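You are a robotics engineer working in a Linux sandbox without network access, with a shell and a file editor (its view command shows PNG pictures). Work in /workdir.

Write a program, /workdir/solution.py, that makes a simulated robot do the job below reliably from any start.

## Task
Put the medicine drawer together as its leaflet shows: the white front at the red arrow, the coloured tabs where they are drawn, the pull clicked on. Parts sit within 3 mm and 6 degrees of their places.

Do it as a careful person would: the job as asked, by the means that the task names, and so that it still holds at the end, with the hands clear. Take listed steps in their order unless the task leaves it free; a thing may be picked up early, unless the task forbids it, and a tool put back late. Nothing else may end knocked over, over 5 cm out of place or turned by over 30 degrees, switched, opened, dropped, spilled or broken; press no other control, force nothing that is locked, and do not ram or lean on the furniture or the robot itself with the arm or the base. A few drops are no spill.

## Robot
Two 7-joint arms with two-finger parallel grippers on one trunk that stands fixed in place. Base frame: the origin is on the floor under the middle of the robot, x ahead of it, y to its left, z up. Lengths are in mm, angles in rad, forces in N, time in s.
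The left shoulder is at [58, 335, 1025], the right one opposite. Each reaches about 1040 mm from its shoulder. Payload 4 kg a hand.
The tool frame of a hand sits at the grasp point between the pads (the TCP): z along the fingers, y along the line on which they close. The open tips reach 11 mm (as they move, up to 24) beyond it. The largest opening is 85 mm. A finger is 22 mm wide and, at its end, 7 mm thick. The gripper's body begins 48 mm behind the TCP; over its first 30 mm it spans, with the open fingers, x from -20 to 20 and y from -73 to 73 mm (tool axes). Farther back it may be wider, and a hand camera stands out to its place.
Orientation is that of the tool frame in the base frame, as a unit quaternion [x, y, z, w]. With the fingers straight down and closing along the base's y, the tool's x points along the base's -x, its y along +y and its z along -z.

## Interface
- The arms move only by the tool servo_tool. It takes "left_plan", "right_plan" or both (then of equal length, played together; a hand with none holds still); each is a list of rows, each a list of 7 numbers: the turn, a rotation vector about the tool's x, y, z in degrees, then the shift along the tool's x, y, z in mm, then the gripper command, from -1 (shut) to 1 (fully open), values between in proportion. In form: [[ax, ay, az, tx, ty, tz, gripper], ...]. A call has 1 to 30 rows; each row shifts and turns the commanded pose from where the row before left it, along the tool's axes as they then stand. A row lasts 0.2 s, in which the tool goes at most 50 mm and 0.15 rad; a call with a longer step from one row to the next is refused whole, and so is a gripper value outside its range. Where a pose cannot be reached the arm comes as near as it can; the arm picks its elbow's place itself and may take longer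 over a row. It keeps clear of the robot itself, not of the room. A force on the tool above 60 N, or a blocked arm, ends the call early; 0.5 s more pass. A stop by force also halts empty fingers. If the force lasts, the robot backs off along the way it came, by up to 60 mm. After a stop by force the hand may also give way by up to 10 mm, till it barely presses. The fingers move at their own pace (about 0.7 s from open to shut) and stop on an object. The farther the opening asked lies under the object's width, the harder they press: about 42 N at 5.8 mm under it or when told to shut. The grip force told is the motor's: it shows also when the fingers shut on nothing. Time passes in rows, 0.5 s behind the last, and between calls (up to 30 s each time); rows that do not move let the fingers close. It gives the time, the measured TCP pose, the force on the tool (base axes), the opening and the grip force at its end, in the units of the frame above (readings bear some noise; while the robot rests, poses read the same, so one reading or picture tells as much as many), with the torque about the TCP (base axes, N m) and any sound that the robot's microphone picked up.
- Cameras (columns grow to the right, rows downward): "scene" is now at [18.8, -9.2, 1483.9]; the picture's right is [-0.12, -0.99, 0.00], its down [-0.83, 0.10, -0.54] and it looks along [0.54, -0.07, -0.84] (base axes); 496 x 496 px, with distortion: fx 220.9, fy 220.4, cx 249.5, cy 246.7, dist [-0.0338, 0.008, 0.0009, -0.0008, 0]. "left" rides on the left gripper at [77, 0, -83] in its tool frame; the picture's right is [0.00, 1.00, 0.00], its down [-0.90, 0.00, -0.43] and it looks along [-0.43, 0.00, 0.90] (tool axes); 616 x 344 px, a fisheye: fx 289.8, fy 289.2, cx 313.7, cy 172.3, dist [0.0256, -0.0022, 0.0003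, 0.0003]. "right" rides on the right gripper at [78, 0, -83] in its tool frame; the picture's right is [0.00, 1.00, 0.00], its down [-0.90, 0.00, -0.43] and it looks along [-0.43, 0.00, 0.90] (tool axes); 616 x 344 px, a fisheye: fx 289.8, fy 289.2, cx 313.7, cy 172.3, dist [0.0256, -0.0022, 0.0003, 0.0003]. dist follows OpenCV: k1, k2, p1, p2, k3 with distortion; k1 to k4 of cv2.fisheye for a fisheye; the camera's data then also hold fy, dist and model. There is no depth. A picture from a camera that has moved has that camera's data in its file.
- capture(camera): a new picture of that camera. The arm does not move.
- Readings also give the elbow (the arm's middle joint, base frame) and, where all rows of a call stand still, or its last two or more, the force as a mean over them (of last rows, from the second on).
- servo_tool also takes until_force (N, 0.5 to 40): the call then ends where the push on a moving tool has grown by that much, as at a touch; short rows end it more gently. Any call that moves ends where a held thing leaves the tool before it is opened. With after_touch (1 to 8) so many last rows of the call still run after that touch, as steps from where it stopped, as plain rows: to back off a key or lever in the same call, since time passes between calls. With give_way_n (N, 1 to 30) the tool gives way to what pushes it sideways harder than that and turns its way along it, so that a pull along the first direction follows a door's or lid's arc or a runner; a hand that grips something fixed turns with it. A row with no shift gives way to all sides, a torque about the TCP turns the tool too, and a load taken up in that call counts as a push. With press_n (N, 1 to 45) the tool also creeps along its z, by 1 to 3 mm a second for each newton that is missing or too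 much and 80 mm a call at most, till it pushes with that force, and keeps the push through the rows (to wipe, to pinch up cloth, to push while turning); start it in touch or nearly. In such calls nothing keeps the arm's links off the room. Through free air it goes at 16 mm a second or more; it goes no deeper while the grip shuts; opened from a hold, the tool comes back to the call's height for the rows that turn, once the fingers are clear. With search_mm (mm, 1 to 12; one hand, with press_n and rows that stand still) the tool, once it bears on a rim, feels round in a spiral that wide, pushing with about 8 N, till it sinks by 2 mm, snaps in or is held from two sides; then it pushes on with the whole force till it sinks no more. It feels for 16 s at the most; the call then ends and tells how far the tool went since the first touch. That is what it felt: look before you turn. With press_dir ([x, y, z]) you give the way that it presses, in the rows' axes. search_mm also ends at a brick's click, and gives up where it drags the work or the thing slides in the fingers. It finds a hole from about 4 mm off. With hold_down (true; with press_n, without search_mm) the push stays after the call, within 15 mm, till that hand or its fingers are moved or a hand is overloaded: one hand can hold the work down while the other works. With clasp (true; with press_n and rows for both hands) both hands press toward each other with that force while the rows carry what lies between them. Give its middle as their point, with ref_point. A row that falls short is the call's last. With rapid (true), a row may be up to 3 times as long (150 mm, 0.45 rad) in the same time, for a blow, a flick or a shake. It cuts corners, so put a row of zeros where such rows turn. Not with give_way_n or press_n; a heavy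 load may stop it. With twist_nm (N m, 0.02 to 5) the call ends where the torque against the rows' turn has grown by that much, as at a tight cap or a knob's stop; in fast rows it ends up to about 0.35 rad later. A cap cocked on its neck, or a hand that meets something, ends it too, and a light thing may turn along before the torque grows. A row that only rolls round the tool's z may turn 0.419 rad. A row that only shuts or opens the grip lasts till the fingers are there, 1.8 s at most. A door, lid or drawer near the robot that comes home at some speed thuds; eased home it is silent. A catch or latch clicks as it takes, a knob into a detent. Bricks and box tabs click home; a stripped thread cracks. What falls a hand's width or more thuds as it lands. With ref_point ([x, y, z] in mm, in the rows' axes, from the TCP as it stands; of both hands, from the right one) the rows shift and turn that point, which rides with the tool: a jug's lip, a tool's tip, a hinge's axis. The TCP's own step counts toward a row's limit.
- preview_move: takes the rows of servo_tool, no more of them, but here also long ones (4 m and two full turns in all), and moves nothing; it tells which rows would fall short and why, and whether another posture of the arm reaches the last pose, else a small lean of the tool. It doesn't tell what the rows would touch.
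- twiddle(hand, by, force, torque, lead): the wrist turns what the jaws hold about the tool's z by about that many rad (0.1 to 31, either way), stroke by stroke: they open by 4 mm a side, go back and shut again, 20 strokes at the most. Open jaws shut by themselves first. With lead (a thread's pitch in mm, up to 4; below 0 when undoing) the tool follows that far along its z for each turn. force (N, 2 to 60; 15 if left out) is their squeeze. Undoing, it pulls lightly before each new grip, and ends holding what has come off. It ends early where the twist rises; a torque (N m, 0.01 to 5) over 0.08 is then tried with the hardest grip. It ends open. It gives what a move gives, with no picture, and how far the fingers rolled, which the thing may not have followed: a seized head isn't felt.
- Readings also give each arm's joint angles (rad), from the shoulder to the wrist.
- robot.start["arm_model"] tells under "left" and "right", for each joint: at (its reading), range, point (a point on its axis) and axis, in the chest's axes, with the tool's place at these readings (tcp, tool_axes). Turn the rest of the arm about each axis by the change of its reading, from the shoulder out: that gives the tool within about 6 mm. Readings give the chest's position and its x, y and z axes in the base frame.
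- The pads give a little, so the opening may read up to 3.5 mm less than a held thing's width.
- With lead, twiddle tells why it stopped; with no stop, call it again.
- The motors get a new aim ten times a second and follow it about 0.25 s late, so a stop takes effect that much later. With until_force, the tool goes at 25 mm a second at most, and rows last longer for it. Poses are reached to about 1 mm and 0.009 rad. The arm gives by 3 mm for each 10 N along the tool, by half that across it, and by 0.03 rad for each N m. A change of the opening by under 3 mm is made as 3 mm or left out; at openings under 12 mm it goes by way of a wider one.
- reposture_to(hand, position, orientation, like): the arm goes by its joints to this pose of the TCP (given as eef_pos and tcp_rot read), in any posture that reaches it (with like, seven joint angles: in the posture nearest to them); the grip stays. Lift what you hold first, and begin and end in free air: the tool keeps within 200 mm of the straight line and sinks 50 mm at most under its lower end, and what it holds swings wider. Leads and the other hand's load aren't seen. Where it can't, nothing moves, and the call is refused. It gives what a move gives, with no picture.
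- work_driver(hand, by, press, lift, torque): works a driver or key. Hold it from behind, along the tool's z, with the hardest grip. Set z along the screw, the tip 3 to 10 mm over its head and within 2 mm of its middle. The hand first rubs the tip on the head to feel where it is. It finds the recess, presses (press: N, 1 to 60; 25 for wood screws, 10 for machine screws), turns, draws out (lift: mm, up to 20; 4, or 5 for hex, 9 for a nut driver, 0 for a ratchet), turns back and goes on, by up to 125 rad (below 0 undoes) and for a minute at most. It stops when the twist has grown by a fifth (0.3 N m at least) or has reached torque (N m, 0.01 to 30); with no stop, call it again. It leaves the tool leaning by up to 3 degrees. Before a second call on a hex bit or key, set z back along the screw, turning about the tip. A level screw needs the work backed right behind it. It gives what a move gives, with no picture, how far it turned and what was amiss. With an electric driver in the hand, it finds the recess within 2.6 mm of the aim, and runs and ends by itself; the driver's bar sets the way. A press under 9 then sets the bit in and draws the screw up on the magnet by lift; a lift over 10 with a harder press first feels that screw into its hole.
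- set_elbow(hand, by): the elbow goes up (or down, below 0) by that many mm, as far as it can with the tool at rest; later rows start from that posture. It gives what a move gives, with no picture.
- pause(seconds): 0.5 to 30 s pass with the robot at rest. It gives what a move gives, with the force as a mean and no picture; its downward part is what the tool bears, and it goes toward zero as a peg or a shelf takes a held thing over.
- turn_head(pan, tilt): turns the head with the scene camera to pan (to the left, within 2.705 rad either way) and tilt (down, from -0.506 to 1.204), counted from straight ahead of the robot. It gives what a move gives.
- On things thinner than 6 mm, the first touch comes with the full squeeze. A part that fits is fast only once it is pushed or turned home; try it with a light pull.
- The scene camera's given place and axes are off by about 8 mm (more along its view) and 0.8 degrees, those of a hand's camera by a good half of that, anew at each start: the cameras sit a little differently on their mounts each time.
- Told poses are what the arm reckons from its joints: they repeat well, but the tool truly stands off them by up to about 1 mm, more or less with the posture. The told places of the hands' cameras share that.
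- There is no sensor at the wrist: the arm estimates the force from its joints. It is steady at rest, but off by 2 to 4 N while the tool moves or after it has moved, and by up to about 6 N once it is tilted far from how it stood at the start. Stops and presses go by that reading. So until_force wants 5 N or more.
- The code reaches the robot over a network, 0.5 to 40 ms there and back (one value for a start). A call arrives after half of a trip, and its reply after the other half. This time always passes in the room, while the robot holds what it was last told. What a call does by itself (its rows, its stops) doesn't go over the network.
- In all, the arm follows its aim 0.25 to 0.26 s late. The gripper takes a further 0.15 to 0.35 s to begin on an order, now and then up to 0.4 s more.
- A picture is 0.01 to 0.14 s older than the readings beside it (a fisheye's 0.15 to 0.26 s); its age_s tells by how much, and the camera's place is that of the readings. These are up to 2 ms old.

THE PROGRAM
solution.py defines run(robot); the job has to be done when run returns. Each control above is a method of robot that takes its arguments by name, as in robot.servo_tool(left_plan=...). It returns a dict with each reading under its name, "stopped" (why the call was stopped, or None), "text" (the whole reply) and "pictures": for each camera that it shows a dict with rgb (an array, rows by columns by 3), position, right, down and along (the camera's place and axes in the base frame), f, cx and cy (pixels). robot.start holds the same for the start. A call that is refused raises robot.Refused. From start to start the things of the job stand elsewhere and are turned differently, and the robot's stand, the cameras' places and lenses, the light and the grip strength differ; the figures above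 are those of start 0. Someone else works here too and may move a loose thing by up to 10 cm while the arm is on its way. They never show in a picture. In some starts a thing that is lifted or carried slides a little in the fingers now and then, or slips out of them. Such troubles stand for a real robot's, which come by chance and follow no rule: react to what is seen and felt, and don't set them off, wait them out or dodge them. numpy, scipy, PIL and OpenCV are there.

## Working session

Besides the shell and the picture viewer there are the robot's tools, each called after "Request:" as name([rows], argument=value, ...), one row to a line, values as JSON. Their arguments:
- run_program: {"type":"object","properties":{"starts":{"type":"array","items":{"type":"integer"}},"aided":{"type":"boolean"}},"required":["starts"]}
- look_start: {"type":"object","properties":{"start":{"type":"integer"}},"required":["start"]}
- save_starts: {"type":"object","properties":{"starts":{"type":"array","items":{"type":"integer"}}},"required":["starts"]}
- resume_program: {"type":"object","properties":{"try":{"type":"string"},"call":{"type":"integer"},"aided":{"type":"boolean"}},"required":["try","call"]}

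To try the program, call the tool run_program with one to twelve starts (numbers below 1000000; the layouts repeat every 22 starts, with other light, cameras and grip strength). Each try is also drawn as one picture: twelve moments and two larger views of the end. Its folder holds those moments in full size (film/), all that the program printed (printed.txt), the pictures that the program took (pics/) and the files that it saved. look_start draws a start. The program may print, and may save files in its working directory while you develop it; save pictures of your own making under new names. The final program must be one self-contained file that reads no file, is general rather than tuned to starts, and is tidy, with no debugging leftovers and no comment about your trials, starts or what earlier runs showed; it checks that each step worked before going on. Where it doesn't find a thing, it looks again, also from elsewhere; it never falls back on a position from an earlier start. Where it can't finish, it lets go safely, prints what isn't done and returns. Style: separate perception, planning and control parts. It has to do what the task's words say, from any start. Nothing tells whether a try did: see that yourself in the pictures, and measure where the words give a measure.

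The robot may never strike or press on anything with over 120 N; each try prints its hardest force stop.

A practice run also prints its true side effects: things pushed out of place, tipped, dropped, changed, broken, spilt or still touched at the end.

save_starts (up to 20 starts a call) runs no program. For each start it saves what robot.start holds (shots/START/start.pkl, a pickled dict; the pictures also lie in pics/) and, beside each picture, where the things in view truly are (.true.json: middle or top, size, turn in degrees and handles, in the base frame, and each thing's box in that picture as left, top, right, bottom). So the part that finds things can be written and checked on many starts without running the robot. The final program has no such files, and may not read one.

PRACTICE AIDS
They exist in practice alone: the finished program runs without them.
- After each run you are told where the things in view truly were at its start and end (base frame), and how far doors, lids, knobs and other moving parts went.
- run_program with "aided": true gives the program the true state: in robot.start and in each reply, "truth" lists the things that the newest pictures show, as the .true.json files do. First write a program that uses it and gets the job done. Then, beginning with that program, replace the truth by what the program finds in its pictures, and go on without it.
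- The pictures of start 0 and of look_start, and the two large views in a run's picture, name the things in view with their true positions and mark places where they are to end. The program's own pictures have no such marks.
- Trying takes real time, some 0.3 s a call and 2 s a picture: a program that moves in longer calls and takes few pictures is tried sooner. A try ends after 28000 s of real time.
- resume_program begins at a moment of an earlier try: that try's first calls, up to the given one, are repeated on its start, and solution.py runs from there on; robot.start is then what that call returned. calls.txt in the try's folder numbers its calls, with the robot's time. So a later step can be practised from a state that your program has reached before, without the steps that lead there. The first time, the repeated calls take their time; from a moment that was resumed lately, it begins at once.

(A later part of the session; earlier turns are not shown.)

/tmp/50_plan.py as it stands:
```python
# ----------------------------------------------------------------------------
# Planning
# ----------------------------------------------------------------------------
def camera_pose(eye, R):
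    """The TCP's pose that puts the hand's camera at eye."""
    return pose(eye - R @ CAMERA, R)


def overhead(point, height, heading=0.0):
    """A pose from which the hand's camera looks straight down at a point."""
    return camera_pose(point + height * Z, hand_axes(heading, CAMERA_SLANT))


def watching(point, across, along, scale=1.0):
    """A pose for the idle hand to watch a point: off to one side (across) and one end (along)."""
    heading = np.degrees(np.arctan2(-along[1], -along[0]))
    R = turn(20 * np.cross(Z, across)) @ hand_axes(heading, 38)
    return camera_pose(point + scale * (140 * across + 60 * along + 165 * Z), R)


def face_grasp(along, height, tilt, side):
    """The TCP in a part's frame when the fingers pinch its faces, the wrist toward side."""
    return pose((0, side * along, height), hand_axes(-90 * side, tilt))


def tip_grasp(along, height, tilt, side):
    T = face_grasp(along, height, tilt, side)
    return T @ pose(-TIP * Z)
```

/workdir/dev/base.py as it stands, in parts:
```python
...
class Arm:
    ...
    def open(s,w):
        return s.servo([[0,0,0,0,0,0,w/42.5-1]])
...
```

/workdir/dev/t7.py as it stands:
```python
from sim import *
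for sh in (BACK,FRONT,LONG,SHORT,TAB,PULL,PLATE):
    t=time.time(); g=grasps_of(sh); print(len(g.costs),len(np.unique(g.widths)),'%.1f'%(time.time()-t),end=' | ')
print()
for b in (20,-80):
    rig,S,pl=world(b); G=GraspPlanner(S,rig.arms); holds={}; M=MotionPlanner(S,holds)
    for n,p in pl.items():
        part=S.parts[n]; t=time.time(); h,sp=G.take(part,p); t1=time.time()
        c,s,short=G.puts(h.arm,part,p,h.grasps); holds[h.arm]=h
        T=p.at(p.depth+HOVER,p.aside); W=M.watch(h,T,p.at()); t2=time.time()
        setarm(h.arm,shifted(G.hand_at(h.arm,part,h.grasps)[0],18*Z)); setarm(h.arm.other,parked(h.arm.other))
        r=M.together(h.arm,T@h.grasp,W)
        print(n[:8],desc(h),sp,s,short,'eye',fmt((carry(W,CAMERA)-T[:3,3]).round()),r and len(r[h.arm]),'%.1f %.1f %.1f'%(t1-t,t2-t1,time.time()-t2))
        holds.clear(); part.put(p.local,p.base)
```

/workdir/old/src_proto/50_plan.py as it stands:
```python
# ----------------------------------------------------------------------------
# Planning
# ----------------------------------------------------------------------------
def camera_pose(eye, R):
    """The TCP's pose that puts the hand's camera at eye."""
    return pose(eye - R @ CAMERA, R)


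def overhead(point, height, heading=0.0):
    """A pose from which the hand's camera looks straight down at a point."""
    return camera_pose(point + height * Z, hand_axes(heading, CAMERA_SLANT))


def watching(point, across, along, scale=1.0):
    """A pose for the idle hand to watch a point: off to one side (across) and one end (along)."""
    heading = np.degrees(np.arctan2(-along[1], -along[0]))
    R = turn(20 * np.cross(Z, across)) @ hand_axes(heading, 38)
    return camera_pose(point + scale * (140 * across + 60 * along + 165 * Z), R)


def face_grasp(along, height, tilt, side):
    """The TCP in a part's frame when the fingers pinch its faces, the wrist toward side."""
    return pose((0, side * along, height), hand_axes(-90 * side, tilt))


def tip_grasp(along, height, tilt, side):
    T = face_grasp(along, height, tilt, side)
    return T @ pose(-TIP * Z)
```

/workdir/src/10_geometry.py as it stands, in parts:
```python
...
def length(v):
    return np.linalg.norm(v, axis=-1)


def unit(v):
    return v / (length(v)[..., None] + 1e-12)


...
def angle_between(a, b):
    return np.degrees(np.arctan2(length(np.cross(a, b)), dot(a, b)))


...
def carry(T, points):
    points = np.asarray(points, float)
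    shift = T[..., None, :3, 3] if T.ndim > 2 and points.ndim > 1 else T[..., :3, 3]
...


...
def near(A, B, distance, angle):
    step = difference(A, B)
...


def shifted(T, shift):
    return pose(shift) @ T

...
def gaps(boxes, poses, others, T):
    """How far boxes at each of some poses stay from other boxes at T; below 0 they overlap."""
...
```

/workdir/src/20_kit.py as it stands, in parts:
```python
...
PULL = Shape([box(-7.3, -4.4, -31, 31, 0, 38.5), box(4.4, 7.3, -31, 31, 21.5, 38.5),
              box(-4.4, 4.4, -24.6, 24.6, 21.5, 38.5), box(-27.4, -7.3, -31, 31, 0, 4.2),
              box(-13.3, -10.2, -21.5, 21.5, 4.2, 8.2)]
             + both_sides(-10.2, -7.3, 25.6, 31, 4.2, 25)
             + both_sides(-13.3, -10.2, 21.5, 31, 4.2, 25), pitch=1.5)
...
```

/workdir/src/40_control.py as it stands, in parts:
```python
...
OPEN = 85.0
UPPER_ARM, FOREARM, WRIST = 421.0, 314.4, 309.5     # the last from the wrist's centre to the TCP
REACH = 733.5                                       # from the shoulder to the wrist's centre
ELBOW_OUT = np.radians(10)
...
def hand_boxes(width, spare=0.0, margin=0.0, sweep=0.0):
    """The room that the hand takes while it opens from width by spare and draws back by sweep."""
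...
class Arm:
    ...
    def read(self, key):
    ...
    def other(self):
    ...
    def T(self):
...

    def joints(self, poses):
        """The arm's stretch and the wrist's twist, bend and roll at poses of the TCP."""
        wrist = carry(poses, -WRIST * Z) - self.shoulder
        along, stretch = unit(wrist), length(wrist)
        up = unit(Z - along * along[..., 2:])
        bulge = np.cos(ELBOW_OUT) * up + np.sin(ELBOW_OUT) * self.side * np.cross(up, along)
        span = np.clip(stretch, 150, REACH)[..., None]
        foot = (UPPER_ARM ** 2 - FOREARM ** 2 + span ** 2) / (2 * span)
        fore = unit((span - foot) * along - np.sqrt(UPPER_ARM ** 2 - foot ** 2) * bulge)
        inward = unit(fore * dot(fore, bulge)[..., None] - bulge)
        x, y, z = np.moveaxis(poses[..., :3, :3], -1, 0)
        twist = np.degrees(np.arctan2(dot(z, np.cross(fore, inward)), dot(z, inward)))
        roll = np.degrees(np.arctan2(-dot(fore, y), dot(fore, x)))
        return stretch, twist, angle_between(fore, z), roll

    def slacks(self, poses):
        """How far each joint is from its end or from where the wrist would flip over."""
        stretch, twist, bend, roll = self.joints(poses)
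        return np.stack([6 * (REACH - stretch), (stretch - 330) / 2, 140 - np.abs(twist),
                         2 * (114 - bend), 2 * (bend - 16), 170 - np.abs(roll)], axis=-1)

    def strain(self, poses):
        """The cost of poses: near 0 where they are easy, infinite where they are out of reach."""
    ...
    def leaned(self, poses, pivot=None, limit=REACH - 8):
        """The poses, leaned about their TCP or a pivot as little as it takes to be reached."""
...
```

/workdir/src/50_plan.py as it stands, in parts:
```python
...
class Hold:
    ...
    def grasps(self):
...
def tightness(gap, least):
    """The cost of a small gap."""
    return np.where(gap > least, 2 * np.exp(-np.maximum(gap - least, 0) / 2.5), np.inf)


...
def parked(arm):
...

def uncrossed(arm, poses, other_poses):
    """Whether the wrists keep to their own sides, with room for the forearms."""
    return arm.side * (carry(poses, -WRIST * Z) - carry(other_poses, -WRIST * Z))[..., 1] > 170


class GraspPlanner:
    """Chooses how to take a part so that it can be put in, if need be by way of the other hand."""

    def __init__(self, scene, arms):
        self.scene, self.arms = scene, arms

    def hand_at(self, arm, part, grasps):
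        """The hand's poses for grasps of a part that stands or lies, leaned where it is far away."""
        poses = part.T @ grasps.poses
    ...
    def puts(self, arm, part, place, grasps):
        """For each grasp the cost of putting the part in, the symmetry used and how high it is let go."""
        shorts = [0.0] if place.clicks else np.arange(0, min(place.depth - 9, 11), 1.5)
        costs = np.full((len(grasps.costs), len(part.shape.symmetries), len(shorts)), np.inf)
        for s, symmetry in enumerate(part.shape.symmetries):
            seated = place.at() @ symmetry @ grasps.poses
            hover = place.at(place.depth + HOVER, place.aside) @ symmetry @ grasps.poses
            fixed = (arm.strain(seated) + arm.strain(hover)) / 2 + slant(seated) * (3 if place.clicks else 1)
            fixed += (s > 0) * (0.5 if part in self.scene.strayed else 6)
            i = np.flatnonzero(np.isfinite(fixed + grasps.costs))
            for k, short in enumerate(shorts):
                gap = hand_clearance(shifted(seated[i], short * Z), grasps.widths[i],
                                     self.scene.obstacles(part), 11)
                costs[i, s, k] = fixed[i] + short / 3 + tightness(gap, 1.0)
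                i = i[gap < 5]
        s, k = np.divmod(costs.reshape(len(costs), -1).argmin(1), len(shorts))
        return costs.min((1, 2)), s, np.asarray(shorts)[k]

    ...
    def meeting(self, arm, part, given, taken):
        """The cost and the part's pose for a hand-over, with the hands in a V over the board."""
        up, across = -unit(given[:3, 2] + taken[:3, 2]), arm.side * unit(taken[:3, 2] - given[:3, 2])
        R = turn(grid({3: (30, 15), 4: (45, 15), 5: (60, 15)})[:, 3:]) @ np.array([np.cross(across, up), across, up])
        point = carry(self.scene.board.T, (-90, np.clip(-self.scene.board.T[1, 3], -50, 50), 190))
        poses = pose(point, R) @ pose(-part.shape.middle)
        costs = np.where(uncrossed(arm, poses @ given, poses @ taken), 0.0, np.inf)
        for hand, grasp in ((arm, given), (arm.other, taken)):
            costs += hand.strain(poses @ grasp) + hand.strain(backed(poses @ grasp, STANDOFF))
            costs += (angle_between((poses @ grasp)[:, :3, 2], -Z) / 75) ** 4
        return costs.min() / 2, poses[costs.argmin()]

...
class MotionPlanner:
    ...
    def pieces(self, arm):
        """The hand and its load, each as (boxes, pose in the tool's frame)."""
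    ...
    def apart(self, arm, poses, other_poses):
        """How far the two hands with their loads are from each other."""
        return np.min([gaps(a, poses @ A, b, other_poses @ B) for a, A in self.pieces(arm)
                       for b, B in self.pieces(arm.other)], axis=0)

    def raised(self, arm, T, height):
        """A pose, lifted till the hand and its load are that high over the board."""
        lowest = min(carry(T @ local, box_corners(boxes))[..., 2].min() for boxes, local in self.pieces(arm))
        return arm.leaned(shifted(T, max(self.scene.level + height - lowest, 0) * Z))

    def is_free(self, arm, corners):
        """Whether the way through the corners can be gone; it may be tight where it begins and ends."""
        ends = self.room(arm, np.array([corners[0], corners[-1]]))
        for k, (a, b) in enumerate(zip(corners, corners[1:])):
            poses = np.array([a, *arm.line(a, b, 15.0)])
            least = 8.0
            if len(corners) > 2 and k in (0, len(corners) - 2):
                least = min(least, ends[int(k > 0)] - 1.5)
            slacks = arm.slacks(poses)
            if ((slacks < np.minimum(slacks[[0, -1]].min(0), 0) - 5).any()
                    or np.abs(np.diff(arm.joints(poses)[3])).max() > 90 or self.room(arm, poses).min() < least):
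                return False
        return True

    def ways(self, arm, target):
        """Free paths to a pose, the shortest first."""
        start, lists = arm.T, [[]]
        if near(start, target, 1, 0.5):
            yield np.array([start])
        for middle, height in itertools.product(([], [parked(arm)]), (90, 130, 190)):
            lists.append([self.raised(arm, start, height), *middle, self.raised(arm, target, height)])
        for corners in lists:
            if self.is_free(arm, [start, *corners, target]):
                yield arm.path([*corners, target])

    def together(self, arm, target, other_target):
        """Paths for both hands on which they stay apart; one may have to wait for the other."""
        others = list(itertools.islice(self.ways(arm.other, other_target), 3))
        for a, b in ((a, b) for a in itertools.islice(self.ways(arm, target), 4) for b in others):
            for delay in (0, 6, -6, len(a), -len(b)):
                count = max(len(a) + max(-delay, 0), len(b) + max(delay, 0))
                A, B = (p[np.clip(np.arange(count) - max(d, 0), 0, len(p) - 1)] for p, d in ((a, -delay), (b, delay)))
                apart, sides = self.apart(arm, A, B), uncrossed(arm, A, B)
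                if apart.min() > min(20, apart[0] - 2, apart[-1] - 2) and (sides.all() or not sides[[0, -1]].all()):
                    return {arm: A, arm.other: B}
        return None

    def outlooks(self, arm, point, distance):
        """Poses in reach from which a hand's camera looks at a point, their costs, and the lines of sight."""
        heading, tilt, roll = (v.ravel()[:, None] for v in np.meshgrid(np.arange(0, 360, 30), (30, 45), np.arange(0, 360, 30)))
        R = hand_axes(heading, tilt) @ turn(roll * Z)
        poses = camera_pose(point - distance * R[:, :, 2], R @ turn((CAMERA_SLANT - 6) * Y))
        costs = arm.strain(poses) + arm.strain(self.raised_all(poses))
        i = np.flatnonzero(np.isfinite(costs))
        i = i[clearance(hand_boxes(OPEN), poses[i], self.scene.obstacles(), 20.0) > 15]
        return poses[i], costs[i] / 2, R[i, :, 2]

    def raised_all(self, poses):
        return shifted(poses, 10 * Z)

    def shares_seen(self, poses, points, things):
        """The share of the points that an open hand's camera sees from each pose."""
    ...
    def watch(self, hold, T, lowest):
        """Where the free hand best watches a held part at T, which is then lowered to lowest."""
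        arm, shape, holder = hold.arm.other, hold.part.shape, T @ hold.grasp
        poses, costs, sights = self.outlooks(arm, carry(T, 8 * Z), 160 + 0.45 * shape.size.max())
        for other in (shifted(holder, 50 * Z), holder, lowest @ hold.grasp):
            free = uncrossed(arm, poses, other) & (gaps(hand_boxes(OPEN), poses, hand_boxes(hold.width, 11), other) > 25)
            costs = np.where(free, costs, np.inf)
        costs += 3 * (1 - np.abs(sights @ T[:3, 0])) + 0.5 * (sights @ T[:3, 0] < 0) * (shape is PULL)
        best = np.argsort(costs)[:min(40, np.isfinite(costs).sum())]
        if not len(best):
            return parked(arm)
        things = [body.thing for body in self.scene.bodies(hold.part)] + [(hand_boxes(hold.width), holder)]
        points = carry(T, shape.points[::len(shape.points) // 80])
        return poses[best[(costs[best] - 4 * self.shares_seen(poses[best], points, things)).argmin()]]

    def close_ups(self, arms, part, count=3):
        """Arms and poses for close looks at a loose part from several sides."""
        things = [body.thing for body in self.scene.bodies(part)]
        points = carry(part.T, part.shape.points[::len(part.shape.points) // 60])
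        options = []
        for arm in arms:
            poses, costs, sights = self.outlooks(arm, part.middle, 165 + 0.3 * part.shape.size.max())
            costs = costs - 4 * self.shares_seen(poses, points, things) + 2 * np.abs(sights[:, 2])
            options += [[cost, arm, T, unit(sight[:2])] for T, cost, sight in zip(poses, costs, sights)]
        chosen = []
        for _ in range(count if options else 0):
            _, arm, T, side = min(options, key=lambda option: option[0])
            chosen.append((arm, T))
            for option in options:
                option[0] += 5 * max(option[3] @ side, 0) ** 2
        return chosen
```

```bash
cd /workdir; python3 - <<'EOF'
s=open('/workdir/src/40_control.py').read()
i=s.index('    def joints(self, poses):'); j=s.index('    def slacks(')
s=s[:i]+'''    def forearm(self, poses):
        """At poses of the TCP: the wrist's centre, the forearm's direction and the way that the elbow bends."""
        wrist = carry(poses, -WRIST * Z)
        along = unit(wrist - self.shoulder)
        up = unit(Z - along * along[..., 2:])
        bulge = np.cos(ELBOW_OUT) * up + np.sin(ELBOW_OUT) * self.side * np.cross(up, along)
        span = np.clip(length(wrist - self.shoulder), 150, REACH)[..., None]
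        foot = (UPPER_ARM ** 2 - FOREARM ** 2 + span ** 2) / (2 * span)
        fore = unit((span - foot) * along - np.sqrt(UPPER_ARM ** 2 - foot ** 2) * bulge)
        return wrist, fore, unit(fore * dot(fore, bulge)[..., None] - bulge)

    def joints(self, poses):
        """The arm's stretch and the wrist's twist, bend and roll at poses of the TCP."""
        wrist, fore, inward = self.forearm(poses)
        x, y, z = np.moveaxis(poses[..., :3, :3], -1, 0)
        twist = np.degrees(np.arctan2(dot(z, np.cross(fore, inward)), dot(z, inward)))
        roll = np.degrees(np.arctan2(-dot(fore, y), dot(fore, x)))
        return length(wrist - self.shoulder), twist, angle_between(fore, z), roll

    def spine(self, poses):
        """Points along the arm from the elbow to the gripper's body."""
        wrist, fore, _ = self.forearm(poses)
        return np.stack([wrist - d * fore for d in np.linspace(FOREARM, 0, 6)]
                        + [wrist + d * poses[..., :3, 2] for d in (50, 100)], axis=-2)

    def from_other(self, poses, other_poses):
        """The room between this arm's links and the other's."""
        between = self.spine(poses)[..., None, :] - self.other.spine(other_poses)[..., None, :, :]
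        return length(between).min((-1, -2)) - 130

'''+s[j:]
open('/workdir/src/40_control.py','w').write(s)
s=open('/workdir/src/50_plan.py').read()
i=s.index('def uncrossed'); j=s.index('class GraspPlanner')
s=s[:i]+s[j:]
s=s.replace("costs = np.where(uncrossed(arm, poses @ given, poses @ taken), 0.0, np.inf)","costs = np.where(arm.from_other(poses @ given, poses @ taken) > 40, 0.0, np.inf)")
s=s.replace('''        return np.min([gaps(a, poses @ A, b, other_poses @ B) for a, A in self.pieces(arm)
                       for b, B in self.pieces(arm.other)], axis=0)''','''        hands = [gaps(a, poses @ A, b, other_poses @ B) for a, A in self.pieces(arm) for b, B in self.pieces(arm.other)]
        return np.min(hands + [arm.from_other(poses, other_poses)], axis=0)''')
s=s.replace('''                apart, sides = self.apart(arm, A, B), uncrossed(arm, A, B)
                if apart.min() > min(20, apart[0] - 2, apart[-1] - 2) and (sides.all() or not sides[[0, -1]].all()):
''','''                apart = self.apart(arm, A, B)
                if apart.min() > min(18, apart[0] - 2, apart[-1] - 2):
''')
s=s.replace('''            free = uncrossed(arm, poses, other) & (gaps(hand_boxes(OPEN), poses, hand_boxes(hold.width, 11), other) > 25)
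            costs = np.where(free, costs, np.inf)
        costs += 3 * (1 - np.abs(sights @ T[:3, 0])) + 0.5 * (sights @ T[:3, 0] < 0) * (shape is PULL)
''','''            apart = np.minimum(arm.from_other(poses, other), gaps(hand_boxes(OPEN), poses, hand_boxes(hold.width, 11), other))
            costs = costs + tightness(apart / 10, 2.2) / 2
        costs += 4 * (1 - np.abs(sights @ holder[:3, 1])) + 0.4 * (sights[:, 0] < 0)
''')
s=s.replace("np.exp(-np.maximum(gap - least, 0) / 2.5)","np.exp(-np.maximum(gap - least, 0) / 1.8)")
s=s.replace('''            fixed += (s > 0) *''','''            fixed += 0.5 * np.exp(arm.side * 2.5 * seated[:, 1, 2])        # leaning its own way leaves the other room
            fixed += 1.5 * (np.abs(grasps.poses[:, 0, 1]) < 0.9)           # pads on the faces keep them upright
            fixed += (s > 0) *''')
s=s.replace('''        costs = arm.strain(poses) + arm.strain(self.raised_all(poses))
''','''        costs = arm.strain(poses)
''').replace('''    def raised_all(self, poses):
        return shifted(poses, 10 * Z)

''','').replace("return poses[i], costs[i] / 2, R[i, :, 2]","return poses[i], costs[i], R[i, :, 2]")
s=s.replace("np.meshgrid(np.arange(0, 360, 30), (30, 45), np.arange(0, 360, 30)))","np.meshgrid(np.arange(0, 360, 20), (30, 42, 54), np.arange(0, 360, 20)))")
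s=s.replace("return poses[i], costs[i], R[i, :, 2]","return poses[i], costs[i] + ((tilt[i, 0] - 40) / 20) ** 2, R[i, :, 2]")
s=s.replace(" + 2 * np.abs(sights[:, 2])","")
s=s.replace('''            costs = costs - 4 * self.shares_seen(poses, points, things)
            options += [[cost, arm, T, unit(sight[:2])] for T, cost, sight in zip(poses, costs, sights)]''','''            costs = costs - 4 * self.shares_seen(poses, points, things)
            options += [[cost, arm, T, unit(sight[:2])] for T, cost, sight in zip(poses, costs, sights)]''')
open('/workdir/src/50_plan.py','w').write(s)
EOF
cd dev; sed -i 's/for b in (20,-80)/for b in (70,-80)/' t7.py; python3 t7.py 2>&1 | sed 's/\.00//g' | grep -v plans
```

```text
7716 5 0.3 | 7610 9 0.3 | 7994 5 0.3 | 6500 5 0.3 | 6744 8 0.3 | 7558 10 0.4 | 5824 9 0.3 | 
back l w8.0 tip[0 38 40] z[0 -0.71 -0.71] x[0 -0.70 0.70] 22.0 [0] [0.] eye [-172 63 141] 19 0.3 0.1 0.1
front r w8.0 tip[0 1 30] z[0 0.26 -0.97] x[0 1 0.30] 22.0 [0] [0.] eye [-172 -63 141] None 0.4 0.1 0.1
long div l w4.0 tip[0 0 25] z[0 -0.26 -0.97] x[0 -1 0.30] 22.0 [0] [0.] eye [-35 -198 154] 12 0.6 0.1 0.1
first sh l w4.0 tip[0 25 25] z[0 -0.26 -0.97] x[0 -1 0.30] 22.0 [0] [0.] eye [-183 0 141] None 0.5 0.1 0.1
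second s l w4.0 tip[0 -33 24] z[0 -0.26 -0.97] x[0 -1 0.30] 22.0 [0] [0.] eye [-172 63 141] 17 0.6 0.1 0.1
third sh l w4.0 tip[0 -24 25] z[0 -0.26 -0.97] x[0 -1 0.30] 22.0 [0] [0.] eye [-172 63 141] 19 0.4 0.1 0.1
red tab r w10.8 tip[0 2 22] z[0 0.26 -0.97] x[0 1 0.30] 22.0 [0] [0.] eye [-108 91 111] None 0.4 0.1 0.1
yellow t r w10.8 tip[0 2 22] z[0 0.26 -0.97] x[0 1 0.30] 22.0 [0] [0.] eye [-195 371 330] 11 0.3 0.0 0.0
blue tab r w10.8 tip[0 6 27] z[0 0.71 -0.71] x[0 0.70 0.70] 22.0 [0] [0.] eye [-108 91 111] 45 0.2 0.1 0.1
pull l w14.6 tip[0 -2 29] z[0 -0.26 -0.97] x[0 -1 0.30] 22.0 [0] [0.] eye [-143 52 118] 33 0.4 0.1 0.1
name pla r w2.0 tip[0 0 30] z[0 -0 -1] x[0 1 -0] 22.0 [0] [7.5] eye [-148 0 115] None 0.9 0.1 0.1
back r w8.0 tip[0 -14 39] z[0 0.71 -0.71] x[0 0.70 0.70] 12.0 [0] [0.] eye [-172 -63 141] 19 0.3 0.1 0.1
front r w8.0 tip[0 1 30] z[0 0.26 -0.97] x[0 1 0.30] 22.0 [0] [0.] eye [-172 -63 141] 19 0.4 0.1 0.1
long div r w4.0 tip[0 -0 21] z[0 -0 -1] x[0 -1 0] 22.0 [0] [0.] eye [-35 198 154] 13 0.5 0.1 0.1
first sh r w4.0 tip[0 -25 25] z[0 0.26 -0.97] x[0 1 0.30] 22.0 [0] [0.] eye [-183 0 141] None 0.4 0.1 0.1
second s l w4.0 tip[0 25 25] z[0 -0.26 -0.97] x[0 -1 0.30] 22.0 [0] [0.] eye [-140 -118 141] 49 0.4 0.1 0.1
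third sh l w4.0 tip[0 -33 29] z[0 -0.50 -0.87] x[0 -0.90 0.50] 22.0 [0] [0.] eye [-172 63 141] None 0.2 0.1 0.1
red tab r w10.8 tip[0 2 22] z[0 0.26 -0.97] x[0 1 0.30] 22.0 [0] [0.] eye [-141 0 111] None 0.4 0.1 0.1
yellow t r w10.8 tip[0 2 22] z[0 0.26 -0.97] x[0 1 0.30] 22.0 [0] [0.] eye [-195 521 330] 11 0.3 0.0 0.0
blue tab r w10.8 tip[0 2 22] z[0 0.26 -0.97] x[0 1 0.30] 22.0 [0] [0.] eye [-25 139 111] 14 0.1 0.0 0.1
pull r w14.6 tip[0 2 29] z[0 0.26 -0.97] x[0 1 0.30] 22.0 [0] [0.] eye [-143 -52 118] 33 0.3 0.1 0.1
name pla r w2.0 tip[0 0 30] z[0 -0 -1] x[0 1 -0] 22.0 [0] [7.5] eye [-139 -50 115] 20 0.7 0.1 0.1
```

```bash
cd /workdir; python3 - <<'EOF'
s=open('/workdir/src/50_plan.py').read()
s=s.replace("fixed += 0.5 * np.exp(arm.side * 2.5 * seated[:, 1, 2])        #","fixed += 1.5 * np.exp(arm.side * 3 * seated[:, 1, 2])          #")
i=s.index('    def ways(self'); j=s.index('    def together(')
s=s[:i]+'''    def ways(self, arm, target):
        """Free paths to a pose: straight or over the things, then with a swerve to the arm's own side."""
        start = arm.T
        if near(start, target, 1, 0.5):
            yield np.array([start])
        for swerves in ((0, 0), (0, 1), (1, 0), (1, 1), None):
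            for height in (-np.inf, 90, 130, 190):
                up, over = self.raised(arm, start, height), self.raised(arm, target, height)
                wide = [arm.leaned(shifted(T, (-30, arm.side * 120, 0))) for T in (up, over)]
                middle = list(itertools.compress(wide, swerves)) if swerves else [parked(arm)]
                corners = [start, *([up] * (height > 0)), *middle, *([over] * (height > 0)), target]
                if self.is_free(arm, corners, height > 0):
                    yield arm.path(corners[1:])
                    break

'''+s[j:]
s=s.replace('''    def is_free(self, arm, corners):
        """Whether the way through the corners can be gone; it may be tight where it begins and ends."""''','''    def is_free(self, arm, corners, lifted):
        """Whether the way through the corners can be gone; its lift and its descent may be tight."""''')
s=s.replace("if len(corners) > 2 and k in (0, len(corners) - 2):","if lifted and k in (0, len(corners) - 2):")
s=s.replace("shifted(T, max(self.scene.level + height - lowest, 0) * Z))","shifted(T, max(self.scene.level + height - lowest, 0) * Z), limit=REACH - 2)")
i=s.index('    def together('); j=s.index('    def outlooks(')
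s=s[:i]+'''    def together(self, arm, target, other_target):
        """Paths for both hands on which they stay apart; one may have to wait for the other."""
        found, seen = [], {arm: [], arm.other: []}
        for a, b in itertools.zip_longest(self.ways(arm, target), self.ways(arm.other, other_target)):
            seen[arm] += [a] * (a is not None)
            seen[arm.other] += [b] * (b is not None)
            for a, b in itertools.product(seen[arm], seen[arm.other]):
                for delay in (0, 6, -6, len(a), -len(b)):
                    count = max(len(a) + max(-delay, 0), len(b) + max(delay, 0))
                    A, B = (path[np.clip(np.arange(count) - max(wait, 0), 0, len(path) - 1)]
                            for path, wait in ((a, -delay), (b, delay)))
                    apart = self.apart(arm, A, B)
                    if apart.min() > min(18, apart[0] - 2, apart[-1] - 2):
                        found.append((count, {arm: A, arm.other: B}))
            if found:
                return min(found, key=lambda paths: paths[0])[1]
        return None

'''+s[j:]
s=s.replace('''        heading, tilt, roll = (v.ravel()[:, None] for v in np.meshgrid(np.arange(0, 360, 20), (30, 42, 54), np.arange(0, 360, 20)))
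''','''        angles = np.arange(0, 360, 20)
        heading, tilt, roll, farther = (v.reshape(-1, 1) for v in np.meshgrid(angles, (30, 42, 54), angles, (0, 40, 80)))
''').replace("point - distance * R[:, :, 2]","point - (distance + farther) * R[:, :, 2]").replace("        costs = arm.strain(poses)\n        i = np.fl","        costs = arm.strain(poses) + (((tilt - 40) / 20) ** 2 + farther / 80)[:, 0]\n        i = np.fl").replace("costs[i] + ((tilt[i, 0] - 40) / 20) ** 2, R","costs[i], R")
s=s.replace('''            costs = costs - 4 * self.shares_seen(poses, points, things)
            options += [[cost, arm, T, unit(sight[:2])] for T, cost, sight in zip(poses, costs, sights)]''','''            i = np.argsort(costs)[:250]
            costs = costs[i] - 4 * self.shares_seen(poses[i], points, things)
            options += [[cost, arm, T, unit(sight[:2])] for T, cost, sight in zip(poses[i], costs, sights[i])]''')
s=s.replace("tightness(apart / 10, 2.2) / 2","tightness(apart / 10, 2.4) / 2")
open('/workdir/src/50_plan.py','w').write(s)
EOF
cd dev; python3 t7.py 2>&1 | sed 's/\.00//g' | grep -v plans
```

```text
7716 5 0.3 | 7610 9 0.3 | 7994 5 0.3 | 6500 5 0.2 | 6744 8 0.3 | 7558 10 0.4 | 5824 9 0.3 | 
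back l w8.0 tip[0 38 40] z[0 -0.71 -0.71] x[0 -0.70 0.70] 22.0 [0] [0.] eye [-172 63 141] 19 0.2 0.1 0.1
front r w8.0 tip[0 18 36] z[0 0.50 -0.87] x[0 0.90 0.50] 22.0 [0] [0.] eye [-172 -63 141] None 0.3 0.1 0.3
long div l w4.0 tip[0 0 25] z[0 -0.26 -0.97] x[0 -1 0.30] 22.0 [0] [0.] eye [-35 -198 154] 12 0.6 0.1 0.0
first sh l w4.0 tip[0 -33 29] z[0 -0.50 -0.87] x[0 -0.90 0.50] 22.0 [0] [0.] eye [-202 74 164] 16 0.5 0.1 0.0
second s l w4.0 tip[0 -33 29] z[0 -0.50 -0.87] x[0 -0.90 0.50] 22.0 [0] [0.] eye [-202 74 164] 17 0.5 0.1 0.1
third sh l w4.0 tip[0 -24 25] z[0 -0.26 -0.97] x[0 -1 0.30] 22.0 [0] [0.] eye [-172 63 141] 19 0.4 0.1 0.0
red tab l w10.8 tip[0 -2 13] z[0 -0.50 -0.87] x[0 -0.90 0.50] 22.0 [0] [0.] eye [-173 0 134] None 0.4 0.1 0.3
yellow t r w10.8 tip[0 2 13] z[0 0.50 -0.87] x[0 0.90 0.50] 22.0 [0] [0.] eye [-193 -70 158] 18 0.3 0.1 0.1
blue tab r w10.8 tip[0 6 27] z[0 0.71 -0.71] x[0 0.70 0.70] 22.0 [0] [0.] eye [-163 59 134] 48 0.2 0.1 0.0
pull l w14.6 tip[0 -2 29] z[0 -0.26 -0.97] x[0 -1 0.30] 22.0 [0] [0.] eye [-143 52 118] 33 0.3 0.1 0.1
name pla r w2.0 tip[0 8 33] z[0 0.26 -0.97] x[0 1 0.30] 22.0 [0] [7.5] eye [-139 -50 115] None 0.9 0.2 0.3
back r w8.0 tip[0 -14 39] z[0 0.71 -0.71] x[0 0.70 0.70] 12.0 [0] [0.] eye [-172 -63 141] 19 0.2 0.1 0.1
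front r w8.0 tip[0 1 30] z[0 0.26 -0.97] x[0 1 0.30] 22.0 [0] [0.] eye [-172 -63 141] 19 0.4 0.1 0.1
long div r w4.0 tip[0 -0 21] z[0 -0 -1] x[0 -1 0] 22.0 [0] [0.] eye [-35 198 154] 13 0.5 0.1 0.0
first sh r w4.0 tip[0 33 29] z[0 0.50 -0.87] x[0 0.90 0.50] 22.0 [0] [0.] eye [-172 -63 141] 17 0.4 0.1 0.0
second s l w4.0 tip[0 -33 29] z[0 -0.50 -0.87] x[0 -0.90 0.50] 22.0 [0] [0.] eye [-202 74 164] None 0.4 0.1 0.3
third sh l w4.0 tip[0 -33 29] z[0 -0.50 -0.87] x[0 -0.90 0.50] 22.0 [0] [0.] eye [-202 74 164] None 0.2 0.1 0.3
red tab r w10.8 tip[0 2 13] z[0 0.50 -0.87] x[0 0.90 0.50] 22.0 [0] [0.] eye [-193 -70 158] None 0.4 0.1 0.3
yellow t r w10.8 tip[0 2 13] z[0 0.50 -0.87] x[0 0.90 0.50] 22.0 [0] [0.] eye [-206 0 158] None 0.4 0.1 0.3
blue tab r w10.8 tip[0 2 22] z[0 0.26 -0.97] x[0 1 0.30] 22.0 [0] [0.] eye [-193 -70 158] 15 0.2 0.1 0.1
pull r w14.6 tip[0 2 29] z[0 0.26 -0.97] x[0 1 0.30] 22.0 [0] [0.] eye [-143 -52 118] 33 0.4 0.1 0.1
name pla r w2.0 tip[0 8 33] z[0 0.26 -0.97] x[0 1 0.30] 22.0 [0] [7.5] eye [-139 -50 115] 34 0.9 0.2 0.1
```

```bash
cd /workdir && ls && ls src dev && wc -l src/*
```

```text
__pycache__
dev
old
pics
runs
shots
solution.py
src
start0
dev:
base.py
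build.sh
cal0.pkl
cal0.py
dims.py
dims2.py
dims3.py
edge.py
ex.py
explore1.py
explore2.py
explore3.py
explore4.py
explore5.py
explore6.py
explore7.py
hooks.py
kin.py
kit0.py
lib.py
mont.py
o7.pkl
rect.py
resume.sh
show.py
sim.py
t1.py
t2.py
t3.py
t4.py
t5.py
t6.py
t7.py
test_board.py
v.py
x1.py

src:
10_geometry.py
20_kit.py
30_perception.py
32_search.py
35_scene.py
40_control.py
50_plan.py
60_task.py
  269 src/10_geometry.py
  108 src/20_kit.py
  273 src/30_perception.py
  121 src/32_search.py
  123 src/35_scene.py
  221 src/40_control.py
  380 src/50_plan.py
    1 src/60_task.py
 1496 total
```

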